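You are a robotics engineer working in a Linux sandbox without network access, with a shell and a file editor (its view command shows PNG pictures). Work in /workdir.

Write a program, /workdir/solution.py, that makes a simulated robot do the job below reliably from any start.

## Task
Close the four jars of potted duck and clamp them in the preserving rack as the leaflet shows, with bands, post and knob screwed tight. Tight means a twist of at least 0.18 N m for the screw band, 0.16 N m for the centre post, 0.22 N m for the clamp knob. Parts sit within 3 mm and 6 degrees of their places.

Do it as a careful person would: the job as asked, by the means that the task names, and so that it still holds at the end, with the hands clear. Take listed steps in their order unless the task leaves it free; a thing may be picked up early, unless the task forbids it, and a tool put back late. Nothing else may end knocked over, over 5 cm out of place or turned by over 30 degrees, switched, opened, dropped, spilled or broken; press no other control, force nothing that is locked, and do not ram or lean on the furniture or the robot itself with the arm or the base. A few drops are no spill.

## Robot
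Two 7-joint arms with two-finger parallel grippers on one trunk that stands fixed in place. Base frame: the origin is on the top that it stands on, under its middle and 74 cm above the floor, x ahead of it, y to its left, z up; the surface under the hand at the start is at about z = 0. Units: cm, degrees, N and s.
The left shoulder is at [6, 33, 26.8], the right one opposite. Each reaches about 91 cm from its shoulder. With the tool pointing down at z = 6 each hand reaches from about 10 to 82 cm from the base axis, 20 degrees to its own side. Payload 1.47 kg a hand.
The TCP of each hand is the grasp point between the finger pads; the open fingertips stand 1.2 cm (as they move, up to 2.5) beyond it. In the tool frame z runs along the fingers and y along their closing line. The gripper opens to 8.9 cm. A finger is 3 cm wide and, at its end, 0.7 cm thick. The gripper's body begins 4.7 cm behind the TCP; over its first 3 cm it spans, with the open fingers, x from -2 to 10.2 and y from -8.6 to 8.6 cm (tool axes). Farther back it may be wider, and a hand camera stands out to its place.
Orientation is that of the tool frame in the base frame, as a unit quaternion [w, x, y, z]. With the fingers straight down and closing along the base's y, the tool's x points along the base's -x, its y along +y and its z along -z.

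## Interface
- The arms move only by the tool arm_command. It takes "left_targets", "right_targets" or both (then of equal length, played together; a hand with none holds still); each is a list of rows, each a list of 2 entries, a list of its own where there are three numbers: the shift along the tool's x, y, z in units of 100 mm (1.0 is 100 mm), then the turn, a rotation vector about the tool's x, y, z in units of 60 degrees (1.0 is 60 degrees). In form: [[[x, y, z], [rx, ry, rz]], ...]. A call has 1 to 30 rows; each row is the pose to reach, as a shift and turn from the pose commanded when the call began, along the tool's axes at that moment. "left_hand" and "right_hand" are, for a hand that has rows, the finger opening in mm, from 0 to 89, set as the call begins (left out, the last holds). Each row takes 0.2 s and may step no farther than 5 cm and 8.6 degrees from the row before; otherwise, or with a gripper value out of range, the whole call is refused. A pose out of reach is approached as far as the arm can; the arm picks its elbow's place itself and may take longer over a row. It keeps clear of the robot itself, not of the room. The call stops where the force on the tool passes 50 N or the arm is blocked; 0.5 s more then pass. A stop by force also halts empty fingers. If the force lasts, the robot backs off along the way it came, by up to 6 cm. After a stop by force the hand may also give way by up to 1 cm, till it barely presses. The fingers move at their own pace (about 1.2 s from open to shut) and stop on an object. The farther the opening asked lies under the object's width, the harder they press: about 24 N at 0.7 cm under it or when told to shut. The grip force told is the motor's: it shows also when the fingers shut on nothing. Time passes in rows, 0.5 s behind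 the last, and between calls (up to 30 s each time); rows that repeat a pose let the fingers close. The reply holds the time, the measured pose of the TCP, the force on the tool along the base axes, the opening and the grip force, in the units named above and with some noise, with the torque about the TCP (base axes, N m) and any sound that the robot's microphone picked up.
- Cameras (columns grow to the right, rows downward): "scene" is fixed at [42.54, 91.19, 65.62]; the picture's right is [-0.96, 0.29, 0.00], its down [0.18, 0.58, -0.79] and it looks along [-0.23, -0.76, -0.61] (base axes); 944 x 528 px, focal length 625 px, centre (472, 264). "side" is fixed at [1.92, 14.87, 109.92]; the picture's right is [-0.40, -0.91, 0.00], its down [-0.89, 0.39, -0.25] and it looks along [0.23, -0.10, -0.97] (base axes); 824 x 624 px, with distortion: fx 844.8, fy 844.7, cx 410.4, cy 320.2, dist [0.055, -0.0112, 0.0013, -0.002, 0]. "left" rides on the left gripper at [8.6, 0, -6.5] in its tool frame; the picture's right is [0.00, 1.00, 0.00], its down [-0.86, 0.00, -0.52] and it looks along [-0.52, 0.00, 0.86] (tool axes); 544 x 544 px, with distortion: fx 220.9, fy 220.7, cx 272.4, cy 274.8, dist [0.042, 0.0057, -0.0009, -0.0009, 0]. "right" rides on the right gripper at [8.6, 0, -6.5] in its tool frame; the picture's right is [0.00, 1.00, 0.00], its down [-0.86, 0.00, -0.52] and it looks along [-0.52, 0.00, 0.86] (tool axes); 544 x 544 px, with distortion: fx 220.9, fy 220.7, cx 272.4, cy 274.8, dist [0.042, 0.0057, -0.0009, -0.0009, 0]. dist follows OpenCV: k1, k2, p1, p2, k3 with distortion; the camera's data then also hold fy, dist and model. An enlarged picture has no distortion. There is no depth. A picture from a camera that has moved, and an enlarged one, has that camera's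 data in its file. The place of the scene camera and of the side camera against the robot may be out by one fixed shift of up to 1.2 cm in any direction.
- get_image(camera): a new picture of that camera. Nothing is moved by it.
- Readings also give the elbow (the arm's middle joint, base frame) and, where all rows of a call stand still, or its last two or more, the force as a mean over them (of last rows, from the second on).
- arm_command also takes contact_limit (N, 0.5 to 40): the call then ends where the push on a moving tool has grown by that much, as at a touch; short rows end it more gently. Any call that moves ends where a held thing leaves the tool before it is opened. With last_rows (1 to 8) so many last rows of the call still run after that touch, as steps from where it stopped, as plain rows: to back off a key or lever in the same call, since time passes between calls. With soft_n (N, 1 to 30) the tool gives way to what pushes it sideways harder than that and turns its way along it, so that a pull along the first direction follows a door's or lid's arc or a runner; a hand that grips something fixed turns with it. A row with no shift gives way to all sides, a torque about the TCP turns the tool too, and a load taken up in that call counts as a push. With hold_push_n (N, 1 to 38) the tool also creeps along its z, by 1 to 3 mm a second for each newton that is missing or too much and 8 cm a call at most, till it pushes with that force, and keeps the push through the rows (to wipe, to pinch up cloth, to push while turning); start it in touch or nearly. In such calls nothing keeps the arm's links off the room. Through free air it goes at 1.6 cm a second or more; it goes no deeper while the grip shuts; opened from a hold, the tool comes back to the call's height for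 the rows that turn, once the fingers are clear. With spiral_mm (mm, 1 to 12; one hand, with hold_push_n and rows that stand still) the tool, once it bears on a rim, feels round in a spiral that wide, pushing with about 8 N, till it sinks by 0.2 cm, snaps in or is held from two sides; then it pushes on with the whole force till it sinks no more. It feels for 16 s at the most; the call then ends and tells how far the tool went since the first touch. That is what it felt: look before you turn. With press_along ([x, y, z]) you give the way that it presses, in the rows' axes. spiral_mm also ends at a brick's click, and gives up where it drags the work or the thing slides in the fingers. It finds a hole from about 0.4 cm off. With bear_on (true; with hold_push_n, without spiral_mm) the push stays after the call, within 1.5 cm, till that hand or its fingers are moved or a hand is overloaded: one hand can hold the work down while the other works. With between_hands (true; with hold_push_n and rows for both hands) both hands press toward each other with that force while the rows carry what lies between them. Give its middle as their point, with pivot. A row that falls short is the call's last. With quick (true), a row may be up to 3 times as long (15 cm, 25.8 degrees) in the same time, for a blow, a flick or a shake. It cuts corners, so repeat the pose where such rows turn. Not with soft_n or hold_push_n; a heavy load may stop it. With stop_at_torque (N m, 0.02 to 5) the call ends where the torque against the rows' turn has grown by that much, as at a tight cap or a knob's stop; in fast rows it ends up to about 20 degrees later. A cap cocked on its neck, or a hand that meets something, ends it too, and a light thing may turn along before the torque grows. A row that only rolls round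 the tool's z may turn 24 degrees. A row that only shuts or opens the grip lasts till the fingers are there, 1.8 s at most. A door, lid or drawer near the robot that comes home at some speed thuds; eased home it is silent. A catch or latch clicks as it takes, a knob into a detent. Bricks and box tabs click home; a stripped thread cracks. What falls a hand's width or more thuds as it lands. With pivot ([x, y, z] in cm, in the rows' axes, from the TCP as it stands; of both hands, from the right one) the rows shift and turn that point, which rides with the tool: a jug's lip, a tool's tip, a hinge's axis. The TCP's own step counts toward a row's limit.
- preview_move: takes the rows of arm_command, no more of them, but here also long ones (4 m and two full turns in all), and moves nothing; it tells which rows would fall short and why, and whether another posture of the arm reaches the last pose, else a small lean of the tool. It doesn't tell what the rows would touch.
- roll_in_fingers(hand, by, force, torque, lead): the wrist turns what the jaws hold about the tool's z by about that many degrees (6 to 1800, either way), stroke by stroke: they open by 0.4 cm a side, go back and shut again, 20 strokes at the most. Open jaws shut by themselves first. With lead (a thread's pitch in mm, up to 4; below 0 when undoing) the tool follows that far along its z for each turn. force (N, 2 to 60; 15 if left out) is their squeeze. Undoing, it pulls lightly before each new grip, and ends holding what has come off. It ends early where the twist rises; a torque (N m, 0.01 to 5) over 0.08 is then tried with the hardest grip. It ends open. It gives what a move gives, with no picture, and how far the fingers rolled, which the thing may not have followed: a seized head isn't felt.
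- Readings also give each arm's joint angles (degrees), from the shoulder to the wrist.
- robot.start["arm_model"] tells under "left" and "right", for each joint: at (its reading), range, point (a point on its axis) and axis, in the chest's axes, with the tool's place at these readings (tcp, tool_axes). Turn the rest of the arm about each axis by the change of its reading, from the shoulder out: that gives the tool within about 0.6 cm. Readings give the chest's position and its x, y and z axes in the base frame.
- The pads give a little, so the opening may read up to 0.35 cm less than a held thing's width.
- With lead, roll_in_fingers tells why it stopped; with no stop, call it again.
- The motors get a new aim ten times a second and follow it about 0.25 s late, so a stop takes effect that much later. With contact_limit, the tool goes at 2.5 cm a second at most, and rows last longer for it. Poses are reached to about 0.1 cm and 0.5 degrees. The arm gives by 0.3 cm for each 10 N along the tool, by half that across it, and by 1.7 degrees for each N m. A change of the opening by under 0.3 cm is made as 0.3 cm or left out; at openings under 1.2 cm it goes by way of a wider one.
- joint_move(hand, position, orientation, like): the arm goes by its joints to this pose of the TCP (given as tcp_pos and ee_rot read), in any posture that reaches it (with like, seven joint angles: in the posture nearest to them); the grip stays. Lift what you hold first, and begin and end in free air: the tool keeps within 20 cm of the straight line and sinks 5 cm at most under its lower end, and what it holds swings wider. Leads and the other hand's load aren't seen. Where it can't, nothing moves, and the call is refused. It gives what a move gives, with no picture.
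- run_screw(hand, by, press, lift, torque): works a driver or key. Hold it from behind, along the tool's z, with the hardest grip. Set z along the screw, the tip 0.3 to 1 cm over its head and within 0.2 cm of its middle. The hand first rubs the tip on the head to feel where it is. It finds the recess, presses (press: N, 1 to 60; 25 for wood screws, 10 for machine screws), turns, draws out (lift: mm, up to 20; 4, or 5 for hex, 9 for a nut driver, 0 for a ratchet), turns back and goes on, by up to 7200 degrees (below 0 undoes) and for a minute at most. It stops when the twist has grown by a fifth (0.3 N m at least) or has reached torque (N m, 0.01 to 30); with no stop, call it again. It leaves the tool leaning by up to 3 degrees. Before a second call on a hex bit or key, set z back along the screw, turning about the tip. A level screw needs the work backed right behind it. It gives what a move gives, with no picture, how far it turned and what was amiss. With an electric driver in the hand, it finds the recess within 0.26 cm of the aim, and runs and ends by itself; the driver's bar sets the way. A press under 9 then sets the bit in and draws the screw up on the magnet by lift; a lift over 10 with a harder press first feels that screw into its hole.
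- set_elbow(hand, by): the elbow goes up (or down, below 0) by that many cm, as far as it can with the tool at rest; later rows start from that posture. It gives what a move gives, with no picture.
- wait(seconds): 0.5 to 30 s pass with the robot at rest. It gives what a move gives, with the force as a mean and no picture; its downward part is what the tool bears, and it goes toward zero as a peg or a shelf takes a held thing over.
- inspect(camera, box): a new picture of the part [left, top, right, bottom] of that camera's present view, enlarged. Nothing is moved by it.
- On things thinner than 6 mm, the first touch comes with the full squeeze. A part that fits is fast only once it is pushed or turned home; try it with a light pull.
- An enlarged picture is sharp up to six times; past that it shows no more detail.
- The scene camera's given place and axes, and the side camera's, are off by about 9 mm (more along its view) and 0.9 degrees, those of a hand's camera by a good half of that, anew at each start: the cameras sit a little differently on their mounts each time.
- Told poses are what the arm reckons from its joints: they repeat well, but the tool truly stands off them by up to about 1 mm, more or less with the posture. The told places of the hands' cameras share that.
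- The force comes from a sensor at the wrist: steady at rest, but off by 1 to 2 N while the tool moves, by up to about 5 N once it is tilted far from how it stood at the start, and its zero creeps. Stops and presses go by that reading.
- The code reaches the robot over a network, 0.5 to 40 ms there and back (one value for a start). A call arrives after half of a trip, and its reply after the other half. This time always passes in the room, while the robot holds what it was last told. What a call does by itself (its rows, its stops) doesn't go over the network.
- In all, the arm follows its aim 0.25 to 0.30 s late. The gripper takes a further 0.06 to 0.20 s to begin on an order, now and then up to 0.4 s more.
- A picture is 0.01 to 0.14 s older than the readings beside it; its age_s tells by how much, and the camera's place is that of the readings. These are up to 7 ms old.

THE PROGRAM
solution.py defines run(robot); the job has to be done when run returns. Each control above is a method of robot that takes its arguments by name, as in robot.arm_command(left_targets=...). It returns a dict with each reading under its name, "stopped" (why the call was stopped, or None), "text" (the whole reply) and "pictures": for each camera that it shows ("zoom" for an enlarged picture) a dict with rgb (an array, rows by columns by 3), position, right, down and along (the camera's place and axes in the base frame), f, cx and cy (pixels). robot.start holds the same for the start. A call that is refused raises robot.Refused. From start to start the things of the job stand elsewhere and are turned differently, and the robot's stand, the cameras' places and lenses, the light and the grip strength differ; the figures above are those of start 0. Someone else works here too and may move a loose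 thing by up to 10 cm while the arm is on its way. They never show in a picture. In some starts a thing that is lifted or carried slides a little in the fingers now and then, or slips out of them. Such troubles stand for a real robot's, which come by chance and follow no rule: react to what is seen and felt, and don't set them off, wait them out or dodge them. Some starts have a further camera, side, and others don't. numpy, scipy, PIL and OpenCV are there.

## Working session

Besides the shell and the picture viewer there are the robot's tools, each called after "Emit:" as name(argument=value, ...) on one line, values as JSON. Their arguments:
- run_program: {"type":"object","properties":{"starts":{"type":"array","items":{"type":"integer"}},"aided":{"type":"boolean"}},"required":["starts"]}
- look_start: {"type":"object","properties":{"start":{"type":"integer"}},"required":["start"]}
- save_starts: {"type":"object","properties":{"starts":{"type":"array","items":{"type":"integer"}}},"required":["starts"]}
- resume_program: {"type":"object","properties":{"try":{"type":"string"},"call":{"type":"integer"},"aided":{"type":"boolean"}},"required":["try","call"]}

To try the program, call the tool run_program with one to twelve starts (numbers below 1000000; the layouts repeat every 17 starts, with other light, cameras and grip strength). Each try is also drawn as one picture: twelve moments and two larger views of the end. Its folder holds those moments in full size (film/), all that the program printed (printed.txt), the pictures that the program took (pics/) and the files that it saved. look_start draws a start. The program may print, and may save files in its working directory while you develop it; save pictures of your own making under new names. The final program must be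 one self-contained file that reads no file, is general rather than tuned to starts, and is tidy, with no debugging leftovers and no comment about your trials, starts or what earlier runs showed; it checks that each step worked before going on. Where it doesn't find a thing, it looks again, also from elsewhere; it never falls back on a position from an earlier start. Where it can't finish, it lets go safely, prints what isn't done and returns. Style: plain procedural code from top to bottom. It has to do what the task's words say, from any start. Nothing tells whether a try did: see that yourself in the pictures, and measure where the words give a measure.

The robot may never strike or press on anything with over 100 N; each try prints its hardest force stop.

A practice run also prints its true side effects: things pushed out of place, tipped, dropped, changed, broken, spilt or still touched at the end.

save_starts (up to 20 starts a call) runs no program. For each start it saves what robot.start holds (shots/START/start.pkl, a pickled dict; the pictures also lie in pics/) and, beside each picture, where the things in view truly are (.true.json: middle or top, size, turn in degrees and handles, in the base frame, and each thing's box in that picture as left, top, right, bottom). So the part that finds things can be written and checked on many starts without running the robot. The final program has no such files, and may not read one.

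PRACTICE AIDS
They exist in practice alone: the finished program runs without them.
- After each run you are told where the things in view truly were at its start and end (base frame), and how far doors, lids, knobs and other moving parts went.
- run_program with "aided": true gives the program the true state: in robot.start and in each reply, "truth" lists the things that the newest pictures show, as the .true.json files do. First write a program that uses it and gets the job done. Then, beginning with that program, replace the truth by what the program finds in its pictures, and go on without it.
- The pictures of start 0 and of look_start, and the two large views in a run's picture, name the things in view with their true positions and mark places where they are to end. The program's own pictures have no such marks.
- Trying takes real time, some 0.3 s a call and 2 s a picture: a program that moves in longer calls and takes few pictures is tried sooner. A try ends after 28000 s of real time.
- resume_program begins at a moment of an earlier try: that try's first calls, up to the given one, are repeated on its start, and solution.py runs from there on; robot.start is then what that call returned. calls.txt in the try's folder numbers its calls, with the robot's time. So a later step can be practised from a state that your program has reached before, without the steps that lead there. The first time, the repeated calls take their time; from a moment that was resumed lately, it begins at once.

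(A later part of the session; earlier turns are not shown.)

View /workdir/v/l186.png

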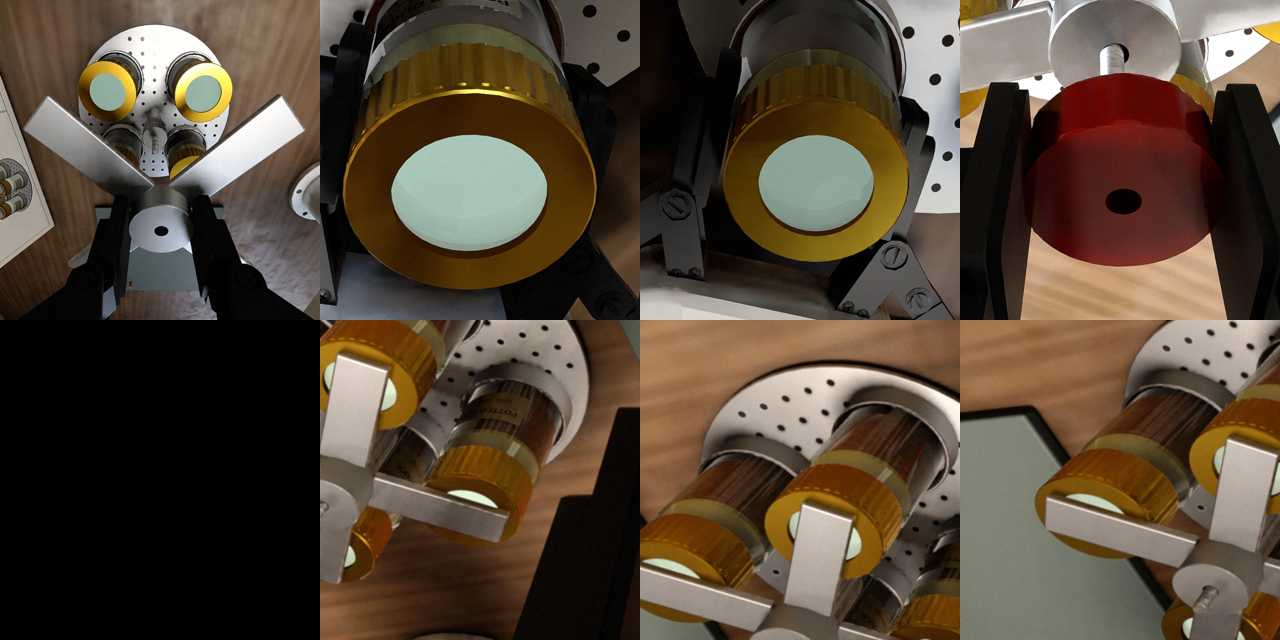

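```bash
cd /workdir; cmp solution.py dev/main_054.py && echo same; wc -l solution.py; ls runs/054_start190 | head; ls dev | head -100
```

```text
same
1502 solution.py
calls.txt
film
film.png
pics
printed.txt
solution.py
base.py
cal0.py
cal1.py
drops.sh
drops2.sh
fitdata.py
h150.py
h183.py
h183b.py
h183c.py
k2.py
kin.py
kin2.py
kin3.py
lying.pk
m_left0.npy
main.py
main_017.py
main_020.py
main_021.py
main_024.py
main_025.py
main_026.py
main_027.py
main_028.py
main_031.py
main_032.py
main_042.py
main_043.py
main_054.py
main_v1.py
meas.py
mounts.pkl
see.py
slides.py
summ.py
t183.py
t183b.py
t_120.py
t_after.py
t_base.py
t_cal.py
t_cover.py
t_draw.py
t_draw2.py
t_edge.py
t_fall.py
t_fall2.py
t_fit.py
t_flip.py
t_geo.py
t_heights.py
t_keep.py
t_lid.py
t_mc.py
t_near.py
t_plan.py
t_ref.py
t_ref2.py
t_refuse.py
t_ring.py
t_side.py
t_sq.py
t_stray.py
t_sur.py
t_sur2.py
t_tight.py
t_und.py
t_und2.py
trace.py
x1.py
x2.py
x3.py
x4.py
x5.py
```

```bash
cd /workdir; sed -n 1,520p solution.py
```

```text
"""Closes four jars of potted duck and clamps them in the preserving rack.

Lengths are in cm and angles in degrees. A pose is a 4 x 4 matrix; a part's own frame has its
origin in the middle of its underside and z along its axis.
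"""
from itertools import islice

import cv2
import numpy as np
from numpy.linalg import inv, norm
from scipy.optimize import least_squares
from scipy.spatial.transform import Rotation

X, Y, Z = 0, 1, 2
OTHER = {"left": "right", "right": "left"}
SIDE = {"left": 1, "right": -1}

# The arms.
SHOULDER = {"left": np.array([6.0, 33.0, 26.8]), "right": np.array([6.0, -33.0, 26.8])}
JOINT_SIGN = {"left": np.array([-1, 1, -1, 1, -1, 1, -1]), "right": np.ones(7)}
JOINT_LOW = np.array([-171, -80, -171, 30, -171, -90, -170])
JOINT_HIGH = np.array([171, 114, 171, 177, 171, 174, 170])
UPPER_ARM = np.array([5.25, 0, 29.3])
FOREARM = np.array([-7.75, 0, 34.25])
WRIST = np.array([-7.6, 0, 24.7])
FLANGE = np.diag([-1.0, -1.0, 1.0])
WIDEST = 8.9  # the gripper's full opening
HOVER = 22  # the height at which the tool travels
BLOCKED = 100  # the cost of a way that is not free
DETOUR = 18  # the cost of having to grip a part twice

# The rack.
PLATE = 0.66
RINGS = [(4.3, 4.3), (-4.3, 4.3), (-4.3, -4.3), (4.3, -4.3)]
HOLES = [(1.4 * i, 1.4 * j) for i in range(-6, 7) for j in range(-6, 7) if 1.2 < np.hypot(i, j) < 6.4]
CROSS_ARM = np.array([(0.3, 1.8), (4.88, 6.37), (6.37, 4.88), (1.8, 0.3)])
CROSS_EDGES = [[(*start * flip, 0.33), (*end * flip, 0.33)] for start, end in zip(CROSS_ARM, CROSS_ARM[1:])
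               for flip in ((1, 1), (1, -1), (-1, 1), (-1, -1))]

# How things look. circles: (x, y, radius, height); lines: pairs of points; walls: (radius, low, high) of
# cylinders whose sides show; opaque: (x, y, inner radius, outer radius, low, high) of tubes that hide edges;
# face: (radius, height) of a ring on the top face, where the colour is taken; middle: the height about which
# a part looks much the same when turned over; fallen: the look to an eye that is lower than the slope given
# with it. SEAL is the ring on which a lid's rubber shows from below.
LOOKS = {
    "rack": dict(
        circles=[(0, 0, 9.75, PLATE)] + [(x, y, r, 2.06) for x, y in RINGS for r in (2.86, 2.98)]
        + [(x, y, 0.17, PLATE) for x, y in HOLES],
        opaque=[(x, y, 2.69, 2.98, PLATE, 2) for x, y in RINGS], face=(9.3, PLATE)),
    "leaflet": dict(
        lines=[[(0, -21.4, 0.2), (0, 21.4, 0.2)]] + [[(0, y, 0.2), (6, y, 9)] for y in (-21.4, 0, 21.4)],
        face=(0, 0)),
    "cross": dict(
        circles=[(0, 0, 0.33, 1.8), (0, 0, 1.68, 1.75)], lines=CROSS_EDGES,
        opaque=[(0, 0, -1, 1.68, 0, 1.75)], face=(1.0, 1.8)),
    "knob": dict(
        circles=[(0, 0, 0.32, 2.1), (0, 0, 1.85, 2.1), (0, 0, 1.87, 0.7), (0, 0, 0.86, 0)],
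        walls=[(1.86, 0.7, 2.1), (0.87, 0, 0.7)], opaque=[(0, 0, -1, 1.85, 0.7, 2.1), (0, 0, -1, 0.86, 0, 0.7)],
        face=(1.1, 2.1), middle=1.4,
        fallen=dict(
            circles=[(0, 0, 0.42, 0), (0, 0, 0.86, 0), (0, 0, 0.89, 0.68), (0, 0, 1.86, 0.68), (0, 0, 1.86, 2.1)],
            walls=[(1.86, 0.7, 2.1), (0.87, 0, 0.7)], opaque=[(0, 0, -1, 1.85, 0.7, 2.1), (0, 0, -1, 0.86, 0, 0.7)],
            slope=0)),
    "band": dict(
        circles=[(0, 0, 1.576, 2.1), (0, 0, 2.548, 2.04), (0, 0, 2.55, 0.08)], walls=[(2.545, 0, 2)],
        opaque=[(0, 0, 1.58, 2.5, 1.8, 2.04), (0, 0, 2.25, 2.54, 0, 2)], face=(2.05, 2.1), middle=1.05,
        fallen=dict(
            circles=[(0, 0, 2.52, 0), (0, 0, 2.4, 0), (0, 0, 2.29, 0.13), (0, 0, 1.578, 1.87), (0, 0, 2.548, 2.04)],
            walls=[(2.545, 0, 2)], opaque=[(0, 0, 1.58, 2.5, 1.9, 2.04), (0, 0, 2.3, 2.54, 0.1, 2)], slope=0)),
    "jar": dict(
        circles=[(0, 0, 1.92, 6.2), (0, 0, 1.94, 7.2), (0, 0, 2.245, 7.2), (0, 0, 2.245, 5.8),
                 (0, 0, 2.45, 4.92), (0, 0, 2.6, 0.15)], walls=[(2.59, 0.3, 5.2)],
        opaque=[(0, 0, -1, 2.44, 0, 4.92), (0, 0, -1, 2.24, 4.92, 5.8), (0, 0, -1, 1.92, 5.8, 6.2)],
        face=(1.2, 5.8),
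        fallen=dict(
            circles=[(0, 0, 2.24, 7.2), (0, 0, 1.92, 6.2), (0, 0, 2.42, 4.8), (0, 0, 2.34, 0.4), (0, 0, 2.6, 0.15)],
            walls=[(2.6, 0.3, 5.2), (2.4, 0.5, 4.8), (2.245, 5.9, 7.1)],
            opaque=[(0, 0, -1, 2.35, 0.4, 4.8), (0, 0, -1, 2.2, 4.8, 5.5), (0, 0, -1, 1.92, 5.5, 6.2)], slope=0.8)),
    "lid": dict(
        circles=[(0, 0, 2.217, 1.25), (0, 0, 2.235, 0.8), (0, 0, 1.868, 0.8), (0, 0, 1.75, 0),
                 (0, 0, 2.25, 0.64)],
        opaque=[(0, 0, 1.8, 2.25, 0, 0.78)], face=(1.0, 1.3),
        fallen=dict(
            circles=[(0, 0, 1.74, 0), (0, 0, 1.88, 0.62), (0, 0, 2.25, 0.62), (0, 0, 2.22, 1.25)],
            opaque=[(0, 0, -1, 2.24, 0.64, 1.25), (0, 0, -1, 1.86, 0.15, 0.62)], slope=0)),
    "post": dict(
        circles=[(0, 0, 1.21, 8), (0, 0, 0.2, 11), (0, 0, 0.29, 8), (0, 0, 1.245, 5.1), (0, 0, 0.91, 1.45),
                 (0, 0, 0.9, 0)], walls=[(0.9, 0, 5.1), (1.245, 5.1, 8), (0.29, 8, 11)],
        opaque=[(0, 0, -1, 0.9, 0, 5.1), (0, 0, -1, 1.22, 5.1, 8), (0, 0, -1, 0.29, 8, 10.9)], face=(0.8, 8)),
}
SEAL = (2.06, 0.62)

# How parts are handled. body: (radius, low, high) of the cylinders that they fill; width and at: the width
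# and the height at which they are gripped; bite: how far the fingertips reach past that; slant: the steepest
# grip; entry and rest: how far over its final place a part first meets its seat, and how far over it it
# rests before it is screwed; tight: the twist asked for (N m); sure: the score that a picture has to give.
PARTS = {
    "rack": dict(count=1, body=[(9.8, 0, 0.7)], sure=0.45),
    "post": dict(count=1, body=[(1.25, 0, 8), (0.3, 8, 11)], width=2.5, at=6.4, bite=1.2, slant=90,
                 entry=1.45, rest=0.4, tight=0.16, sure=0.55),
    "jar": dict(count=4, body=[(2.6, 0, 7.2)], width=5.2, at=4.4, bite=1.6, slant=72, entry=1.45, rest=0, sure=0.5),
    "lid": dict(count=4, body=[(2.25, 0, 1.3)], width=4.5, at=1, bite=0.5, slant=45, entry=0.65, rest=0, sure=0.55),
    "band": dict(count=4, body=[(2.55, 0, 2.1)], width=5.1, at=1.3, bite=1, slant=30,
                 entry=1.85, rest=0.55, tight=0.18, sure=0.65),
    "cross": dict(count=1, body=[(8, 0, 0.5), (1.7, 0, 1.8)], width=3.4, at=1.2, bite=0.55, slant=20,
                  entry=2.9, rest=0, sure=0.6),
    "knob": dict(count=1, body=[(1.9, 0, 2.1)], width=3.8, at=1.4, bite=1, slant=30,
                 entry=1.1, rest=0.5, tight=0.22, sure=0.6),
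    "leaflet": dict(count=1, body=[], sure=0.55),
}
PITCHES = [0] + [sign * pitch for pitch in (10, 20, 30, 45, 60, 72, 90, 115, 135, 150, 165) for sign in (1, -1)] + [180]
MEETING = (38, 0, 27)  # where a part that lay upside down passes from hand to hand
STROKE = 30  # the longest turn in one grip when tightening
HEAVY = 7  # a lift that takes more than this (N) has caught on something
DIRECTIONS = 12  # edges in pictures are sorted into so many directions

rig = {}  # the robot, its latest readings, its cameras' mounts and what its hands hold
things = []  # all that has been found, each with its kind, its pose and how far the work on it has got


# ---------------------------------------------------------------- poses

def spin(axis, degrees):
    """Rotation matrices about a coordinate axis."""
    angle = np.radians(degrees)
    i, j = (axis + 1) % 3, (axis + 2) % 3
    matrix = np.zeros(np.shape(angle) + (3, 3))
    matrix[..., axis, axis] = 1
    matrix[..., i, i] = matrix[..., j, j] = np.cos(angle)
    matrix[..., j, i] = np.sin(angle)
    matrix[..., i, j] = -np.sin(angle)
    return matrix


def frame(position=(0, 0, 0), rotation=np.eye(3)):
    position = np.asarray(position, float)
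    pose = np.zeros(np.broadcast_shapes(position.shape[:-1], rotation.shape[:-2]) + (4, 4))
    pose[..., :3, :3], pose[..., :3, 3], pose[..., 3, 3] = rotation, position, 1
    return pose


def up(distance):
    return frame([0, 0, distance])


def turned(degrees, axis=Z):
    return frame(rotation=spin(axis, degrees))


def pointing(position, yaw, pitch=0):
    """A tool pose with the fingers down, the camera toward yaw and the fingers swung that way by pitch."""
    return frame(position, spin(Z, yaw) @ spin(X, 180) @ spin(Y, pitch))


def nudge(steps):
    """Poses from shifts and rotation vectors."""
    steps = np.asarray(steps, float)
    return frame(steps[..., :3], Rotation.from_rotvec(steps[..., 3:], degrees=True).as_matrix())


def as_step(pose):
    return np.r_[pose[:3, 3], Rotation.from_matrix(pose[:3, :3]).as_rotvec(degrees=True)]


def apart(pose, other, distance, angle):
    """Whether two poses differ by more than a distance or an angle."""
    step = as_step(inv(pose) @ other)
    return norm(step[:3]) > distance or norm(step[3:]) > angle


def carry(pose, points):
    return points @ np.swapaxes(pose[..., :3, :3], -1, -2) + pose[..., None, :3, 3]


def lean(pose):
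    """The angle between a pose's z and the vertical."""
    return np.degrees(np.arccos(np.clip(pose[..., Z, Z], -1, 1)))


def bearing(origin, target):
    return np.degrees(np.arctan2(target[Y] - origin[Y], target[X] - origin[X]))


def askew(pose):
    """The least angle by which a pose has to be tipped to stand upright, lie flat or stand on its head."""
    return (45 - lean(pose)) % 90 - 45


def levelled(pose):
    heading = spin(Z, bearing((0, 0), pose[:3, Z]))
    return frame(pose[:3, 3], heading @ spin(Y, askew(pose)) @ heading.T @ pose[:3, :3])


def centre_of(kind, pose):
    return (pose @ up(PARTS[kind]["body"][-1][2] / 2))[..., :3, 3]


def top(thing):
    return carry(thing["pose"], np.array([[0, 0, LOOKS[thing["kind"]]["face"][1]]]))[0]


# ---------------------------------------------------------------- the arms' geometry

def forward(hand, joints):
    """The tool's pose and the balls (x, y, z, radius) that fill the arm, from its joint angles."""
    joints = np.asarray(joints) * JOINT_SIGN[hand]
    links = [spin(Z, joints[..., 0])]
    for k in range(1, 7):
        links.append(links[-1] @ spin(Y if k % 2 else Z, joints[..., k]))
    elbow = SHOULDER[hand] + links[2] @ UPPER_ARM
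    wrist = elbow + links[3] @ FOREARM
    centres = [elbow, SHOULDER[hand] + links[2] @ [0, 0, 21], wrist, wrist + links[5] @ [-7.6, 0, 3]]
    centres += [elbow + links[3] @ [-7.75, 0, length] for length in (5, 12, 19, 26)]
    centres = np.stack(centres, -2)
    radii = np.broadcast_to([7, 6, 6, 4.8, 5, 5, 5, 5.5], centres.shape[:-1])
    return frame(wrist + links[5] @ WRIST, links[6] @ FLANGE), np.concatenate([centres, radii[..., None]], -1)


def postures(hand, pose):
    """All the joint angles, in steps of the last joint, that bring the tool to a pose."""
    q7 = np.tile(np.arange(-170, 170, 1.5), 4)
    wrist_branch, shoulder_branch = np.repeat([[1, 1, -1, -1], [1, -1, 1, -1]], len(q7) // 4, axis=1)
    link6 = pose[:3, :3] @ FLANGE @ spin(Z, -q7)
    span = pose[:3, 3] - link6 @ WRIST - SHOULDER[hand]
    upper, fore = norm(UPPER_ARM), norm(FOREARM)
    straight = np.arccos(UPPER_ARM @ FOREARM / (upper * fore))
    with np.errstate(invalid="ignore"):
        q4 = np.degrees(straight + np.arccos(((span ** 2).sum(1) - upper ** 2 - fore ** 2) / (2 * upper * fore)))
        span4 = spin(Y, -q4) @ UPPER_ARM + FOREARM
        span6 = np.einsum("nji,nj->ni", link6, span)
        sin5 = -span6[:, Y] / span4[:, X]
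        cos5 = wrist_branch * np.sqrt(1 - sin5 ** 2)
    q5 = np.degrees(np.arctan2(sin5, cos5))
    q6 = np.degrees(np.arctan2(span4[:, X] * cos5, span4[:, Z]) - np.arctan2(span6[:, X], span6[:, Z]))
    q6 = (q6 + 180) % 360 - 180
    link3 = link6 @ spin(Y, -q6) @ spin(Z, -q5) @ spin(Y, -q4)
    q2 = shoulder_branch * np.degrees(np.arccos(np.clip(link3[:, Z, Z], -1, 1)))
    q1 = np.degrees(np.arctan2(shoulder_branch * link3[:, Y, Z], shoulder_branch * link3[:, X, Z]))
    q3 = np.degrees(np.arctan2(shoulder_branch * link3[:, Z, Y], -shoulder_branch * link3[:, Z, X]))
    joints = np.stack([q1, q2, q3, q4, q5, q6, q7], 1) * JOINT_SIGN[hand]
    return joints[((joints > JOINT_LOW) & (joints < JOINT_HIGH)).all(1)]


def finger_length(gap):
    """How far the fingertips stand beyond the TCP at an opening."""
    return np.sqrt(5.5 ** 2 - (gap / 2 - 0.9) ** 2) - 3.0


def gripper(gap):
    """The balls that fill the gripper, in the tool's frame."""
    half, tip = gap / 2, finger_length(gap)
    finger = [(x, half + 0.35, tip - 0.4, 0.4) for x in (-1.1, 0, 1.1)]
    finger += [(x, half + out, tip - back, out) for x in (-0.85, 0.85) for out, back in ((0.55, 1.6), (0.7, 3))]
    finger += [(0, half + 1.4, tip - 4.3, 1.1), (0, half + 2.2, -3.8, 1.2), (0, half + 3, -5.6, 1.4),
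               (0, 4.6, -7.5, 1.7), (0, 2.5, -6.6, 2.2), (0, 1.5, -9.5, 3.1), (-3.6, 0.8, -9.2, 1.7)]
    body = [(0, 0, -6.6, 2.2), (0, 0, -13, 3.9), (0, 0, -17, 4.2), (8.6, 0, -6.7, 1.8), (6, 0, -8.5, 1.2)]
    return np.array(finger + [(x, -y, z, r) for x, y, z, r in finger] + body)


def placed(poses, balls):
    """Balls carried to each of the poses."""
    centres = carry(poses, balls[:, :3])
    return np.concatenate([centres, np.broadcast_to(balls[:, 3:], centres.shape[:-1] + (1,))], -1)


# ---------------------------------------------------------------- keeping clear

def obstacles(hand, skip=(), other_joints=None):
    """What an arm must keep clear of, as poses and sizes (half x, half y, radius, low, high, rounding)."""
    blocks = [(frame(), (200, 200, 0, -9, 0, 0)), (frame([78, 0, 0]), (10, 200, 0, 0, 200, 0)),
              (frame(), (0, 0, 2.2, 0, 150, 0)), (frame(), (0, 0, 5, 0, 10, 0)),
              (frame([-2.5, 0, 0]), (10.5, 3, 0, 9.5, 14, 0))]
    blocks += [(frame([*shoulder[:2], 0]), (0, 0, 8, 0, 34, 0)) for shoulder in SHOULDER.values()]
    for thing in things:
        if thing["kind"] == "leaflet":
            blocks.append((thing["pose"] @ turned(34, Y) @ frame([5, 0, 0]), (5, 21.5, 0, 0, 31, 0)))
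        elif not any(thing is skipped for skipped in skip):
            blocks += [(thing["pose"], (0, 0, *body, 0)) for body in PARTS[thing["kind"]]["body"]]
        if thing["kind"] == "rack":
            blocks += [(thing["pose"] @ frame([x, y, 0]), (0, 0, 3, 0, 2.1, 0)) for x, y in RINGS]
    other_tool, other_arm = forward(OTHER[hand], rig["parked"][OTHER[hand]] if other_joints is None else other_joints)
    upper_arm = np.linspace([*SHOULDER[OTHER[hand]], 14], [*other_arm[0, :3], 12], 4)
    for ball in np.r_[upper_arm, other_arm[2:] + (0, 0, 0, 1.5), placed(other_tool, gripper(5.2))]:
        blocks.append((frame(ball[:3]), (0, 0, 0, 0, 0, ball[3])))
    return inv(np.array([pose for pose, _ in blocks])), np.array([size for _, size in blocks], float)


def crowding(balls, around, margin):
    """A cost for each set of balls that grows as they come within the margin of obstacles."""
    frames, sizes = around
    sets = len(balls)
    balls = balls.reshape(-1, 4)
    local, sizes = carry(frames, balls[:, :3]), sizes[:, None]
    flat = norm(np.maximum(np.abs(local[..., :2]) - sizes[..., :2], 0), axis=-1) - sizes[..., 2]
    tall = np.maximum(sizes[..., 3] - local[..., Z], local[..., Z] - sizes[..., 4])
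    room = np.hypot(np.maximum(flat, 0), np.maximum(tall, 0)) - sizes[..., 5] - balls[:, 3]
    room = room.reshape(len(frames), sets, -1).min(2)
    closeness = np.clip(1 - room / margin, 0, 2) ** 2
    return 4 * closeness.max(0) + closeness.sum(0) + BLOCKED * (room.min(0) < -0.1)


def strain(hand, joints, around):
    """A cost for each posture: low with the elbow up, the joints off their limits and the arm in the clear."""
    poses, balls = forward(hand, joints)
    slack = np.minimum(joints - JOINT_LOW, JOINT_HIGH - joints)
    aside = joints[:, 0] * JOINT_SIGN[hand][0] - bearing(SHOULDER[hand], poses[0, :3, 3])
    return (0.015 * (np.abs(joints[:, 2]) + np.abs(joints[:, 4]) + np.abs(aside)) + 6 * (joints[:, 5] < 10)
            + 3 * (np.clip(1 - slack / 18, 0, 1) ** 2).sum(1) + crowding(balls, around, 5))


def hovering(pose):
    raised = pose.copy()
    raised[..., Z, 3] = np.maximum(pose[..., Z, 3], HOVER)
    return raised


def best_way(hand, ways, gap, around, bias=0, roll=0, limit=BLOCKED):
    """Chooses among ways, each a list of tool poses from a hover inward.

    Returns the cost, the index of the way and the joint angles along it. With roll, the last joint has
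    to be able to turn that far clockwise.
    """
    ways = np.asarray(ways)
    costs = bias + crowding(placed(ways, gripper(gap)), around, 2)
    best = (limit, None, None)
    for index in np.argsort(costs):
        if costs[index] >= best[0]:
            break
        inner, outer = postures(hand, ways[index, -1]), postures(hand, ways[index, 0])
        inner = inner[np.abs(inner[:, 6] + JOINT_SIGN[hand][6] * roll) < JOINT_HIGH[6] - 10 * (roll > 0)]
        if len(inner) and len(outer):
            change = norm(inner[:, None] - outer, axis=2)
            outer = outer[change.argmin(1)]
            total = (costs[index] + strain(hand, inner, around) + 0.5 * strain(hand, outer, around)
                     + BLOCKED * (change.min(1) > 90))
            k = total.argmin()
            if total[k] < best[0]:
                best = (total[k], index, (outer[k], inner[k]))
    return best


def route(hand, target):
    """The postures to pass on the way to a target posture."""
    start = np.array(rig["now"][hand + "_joint angles"])
    around = obstacles(hand, other_joints=rig["now"][OTHER[hand] + "_joint angles"])
    balls = gripper(rig["now"][hand + "_finger_gap"])
    if rig["held"][hand]:
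        part, grip = rig["held"][hand]
        load = [(0, 0, height, radius) for radius, low, high in PARTS[part["kind"]]["body"] for height in (low, high)]
        balls = np.concatenate([balls, placed(inv(grip), np.array(load))])
    halfway = forward(hand, (start + target) / 2)[0]
    middle = forward(hand, np.array([start, target]))[0][:, :3, 3].mean(0)
    routes = [[start, target]]
    for x, z in ((middle[X], middle[Z] + 3), (middle[X] + 8, middle[Z] + 3), (36, 30), (30, 38)):
        options = postures(hand, frame([x, middle[Y], z], halfway[:3, :3]))
        if len(options):
            routes.append([start, options[norm(options - (start + target) / 2, axis=1).argmin()], target])
    costs = []
    for stops in routes:
        poses, arm = forward(hand, np.linspace(stops[:-1], stops[1:], 13))
        tips = poses[..., :3, 3]
        bulge = norm(tips - np.linspace(tips[0], tips[-1], 13), axis=-1).max()
        costs.append(len(stops) + 20 * (bulge > 17) + crowding(arm[None], around, 4)[0]
                     + crowding(placed(poses, balls)[None], around, 4)[0])
    return routes[int(np.argmin(costs))][1:]


# ---------------------------------------------------------------- moving

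def order(control, **arguments):
    """Calls one of the robot's moving controls and returns why it stopped, if it did."""
    rig["now"] = getattr(rig["robot"], control)(**arguments)
    return rig["now"]["stopped"]


def tool(hand):
    w, x, y, z = rig["now"][hand + "_ee_rot"]
    return frame(rig["now"][hand + "_tcp_pos"], Rotation.from_quat([x, y, z, w]).as_matrix())


def steer(hand, steps, **options):
    """Moves the tool through steps, each a shift and a rotation vector from its present aim."""
    rows = [[(step[:3] / 10).tolist(), (step[3:] / 60).tolist()] for step in np.asarray(steps, float)]
    return order("arm_command", **{hand + "_targets": rows}, **options)


def glide(hand, goal, pace=3.5, **options):
    """Moves the tool to a pose in a straight line."""
    step = as_step(inv(tool(hand)) @ goal)
    count = int(min(max(norm(step[:3]) / pace, norm(step[3:]) / 7), 29)) + 1
    return steer(hand, np.linspace(0, 1, count + 1)[1:, None] * step, **options)


def set_gap(hand, gap):
    """Drives the fingers to an opening and returns the one that they reach."""
    steer(hand, np.zeros((1, 6)), **{hand + "_hand": round(10 * gap, 1)})
    return rig["now"][hand + "_finger_gap"]


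def rise(hand):
    if tool(hand)[Z, 3] < HOVER - 2:
        glide(hand, hovering(tool(hand)))


def swing(hand, joints):
    """Moves an arm by its joints to a posture; tells whether it got there."""
    pose = forward(hand, joints)[0]
    x, y, z, w = Rotation.from_matrix(pose[:3, :3]).as_quat().tolist()
    return not order("joint_move", hand=hand, position=pose[:3, 3].tolist(), orientation=[w, x, y, z],
                     like=joints.tolist())


def lead(hand, joints):
    """Leads the tool along the way that it would swing to a posture; tells whether it got there."""
    way = forward(hand, np.linspace(rig["now"][hand + "_joint angles"], joints, 9))[0]
    return not any(glide(hand, pose) or apart(tool(hand), pose, 2, 8) for pose in way[1:])


def travel(hand, joints):
    """Takes an arm through free air to a posture; tells whether it got there.

    Where a swing is refused, the tool first goes a little way out into the open.
    """
    rise(hand)
    if np.abs(joints - rig["now"][hand + "_joint angles"]).max() < 4:
        return True
    for move in (swing, swing, lead):
        try:
            return all(move(hand, stop) for stop in route(hand, joints))
        except rig["robot"].Refused:
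            outward = np.array([36, 16 * SIDE[hand], HOVER + 4]) - tool(hand)[:3, 3]
            glide(hand, frame(8 * outward / max(norm(outward), 8)) @ tool(hand), 2)
    return False


def park(hand):
    return travel(hand, rig["parked"][hand])


def bring(hand, joints):
    """Parks the other arm and takes this one to a posture."""
    park(OTHER[hand])
    return travel(hand, joints)


def rest_posture(hand, pose):
    options = postures(hand, pose)
    return options[strain(hand, options, (inv(frame())[None], np.zeros((1, 6)))).argmin()]


# ---------------------------------------------------------------- pictures

def camera_pose(shot):
    return frame(shot["position"], np.stack([shot["right"], shot["down"], shot["along"]], 1))


def edge_distances(rgb):
    """For each direction of an edge, how far each pixel is from an edge that runs that way."""
    soft = cv2.GaussianBlur(np.sqrt(rgb.astype(np.float32) + 10), (0, 0), 1.3)
    across, down = cv2.Sobel(soft, -1, 1, 0), cv2.Sobel(soft, -1, 0, 1)
    channel = np.argmax(across ** 2 + down ** 2, 2)[..., None]
    across, down = (200 * np.take_along_axis(slope, channel, 2)[..., 0] for slope in (across, down))
    floor = np.clip(2 * np.median(np.hypot(across, down)), 50, 120)
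    edges = cv2.Canny(across.astype(np.int16), down.astype(np.int16), floor, 2 * floor, L2gradient=True) > 0
    direction = np.arctan2(across, -down) / np.pi * DIRECTIONS
    distances = np.zeros((DIRECTIONS,) + edges.shape, np.float16)
    for k in range(DIRECTIONS):
        alike = np.abs((direction - k + DIRECTIONS / 2) % DIRECTIONS - DIRECTIONS / 2) < 1.1
        distances[k] = np.minimum(cv2.distanceTransform((~(edges & alike)).astype(np.uint8), cv2.DIST_L2, 5), 250)
    return distances


def as_view(hand, shot):
    told = camera_pose(shot)
    return dict(pose=told @ rig["mount"][hand], tool=told @ inv(rig["lens"][hand]), rgb=shot["rgb"], f=shot["f"],
                centre=np.array([shot["cx"], shot["cy"]]), distances=edge_distances(shot["rgb"]))


def enlarged(hand, box):
    return rig["robot"].inspect(camera=hand, box=[int(edge) for edge in box])["pictures"]["zoom"]


def wide_view(hand):
    """One sharp picture of all that a hand's camera sees beyond the fingers, joined from six."""
    focal, centre, rgb = 640, 820, np.zeros((1060, 1640, 3), np.uint8)
    for left in (0, 177, 354):
        for upper in (0, 160):
            shot = enlarged(hand, (left, upper, left + 190, upper + 190))
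            scale = focal / shot["f"]
            shift = centre - scale * np.array([shot["cx"], shot["cy"]]) + (scale - 1) / 2
            cv2.warpAffine(shot["rgb"], np.c_[scale * np.eye(2), shift], rgb.shape[1::-1], rgb,
                           borderMode=cv2.BORDER_TRANSPARENT)
    return as_view(hand, dict(shot, rgb=rgb, f=focal, cx=centre, cy=centre))


def close_view(hand, kind, pose, margin=1.5):
    """An enlarged picture of the place where a thing is thought to be."""
    camera = rig["robot"].start["pictures"][hand]
    corners = [(x * (radius + margin), y * (radius + margin), height) for radius, low, high in PARTS[kind]["body"]
               for height in (low, high) for x, y in ((1, 0), (-1, 0), (0, 1), (0, -1))]
    seen = carry(inv(tool(hand) @ rig["lens"][hand] @ rig["mount"][hand]) @ pose, np.array(corners))
    rays = seen[:, :2] / np.maximum(seen[:, 2:], 1)
    distortion = 1 + 0.045 * np.minimum((rays ** 2).sum(1, keepdims=True), 2)
    at = rays * distortion * camera["f"] + (camera["cx"], camera["cy"])
    size = camera["rgb"].shape[0]
    half = np.clip(np.ptp(at, axis=0).max() / 2, 46, size / 2)
    middle = np.clip((at.min(0) + at.max(0)) / 2, half, size - half)
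    return as_view(hand, enlarged(hand, np.r_[middle - half, middle + half]))


def pixels(view, poses, points):
    seen = carry((inv(view["pose"]) @ poses).astype(np.float32), points.astype(np.float32))
    return seen[..., :2] / np.maximum(seen[..., 2:], 0.1) * np.float32(view["f"]) + view["centre"].astype(np.float32)


def outline(looks, eye):
    """Points and tangents of the edges that show to an eye in the thing's frame."""
    if "fallen" in looks and eye[Z] < looks["fallen"]["slope"] * norm(eye[:2]):
        looks = looks["fallen"]
    points, tangents = [], []
```

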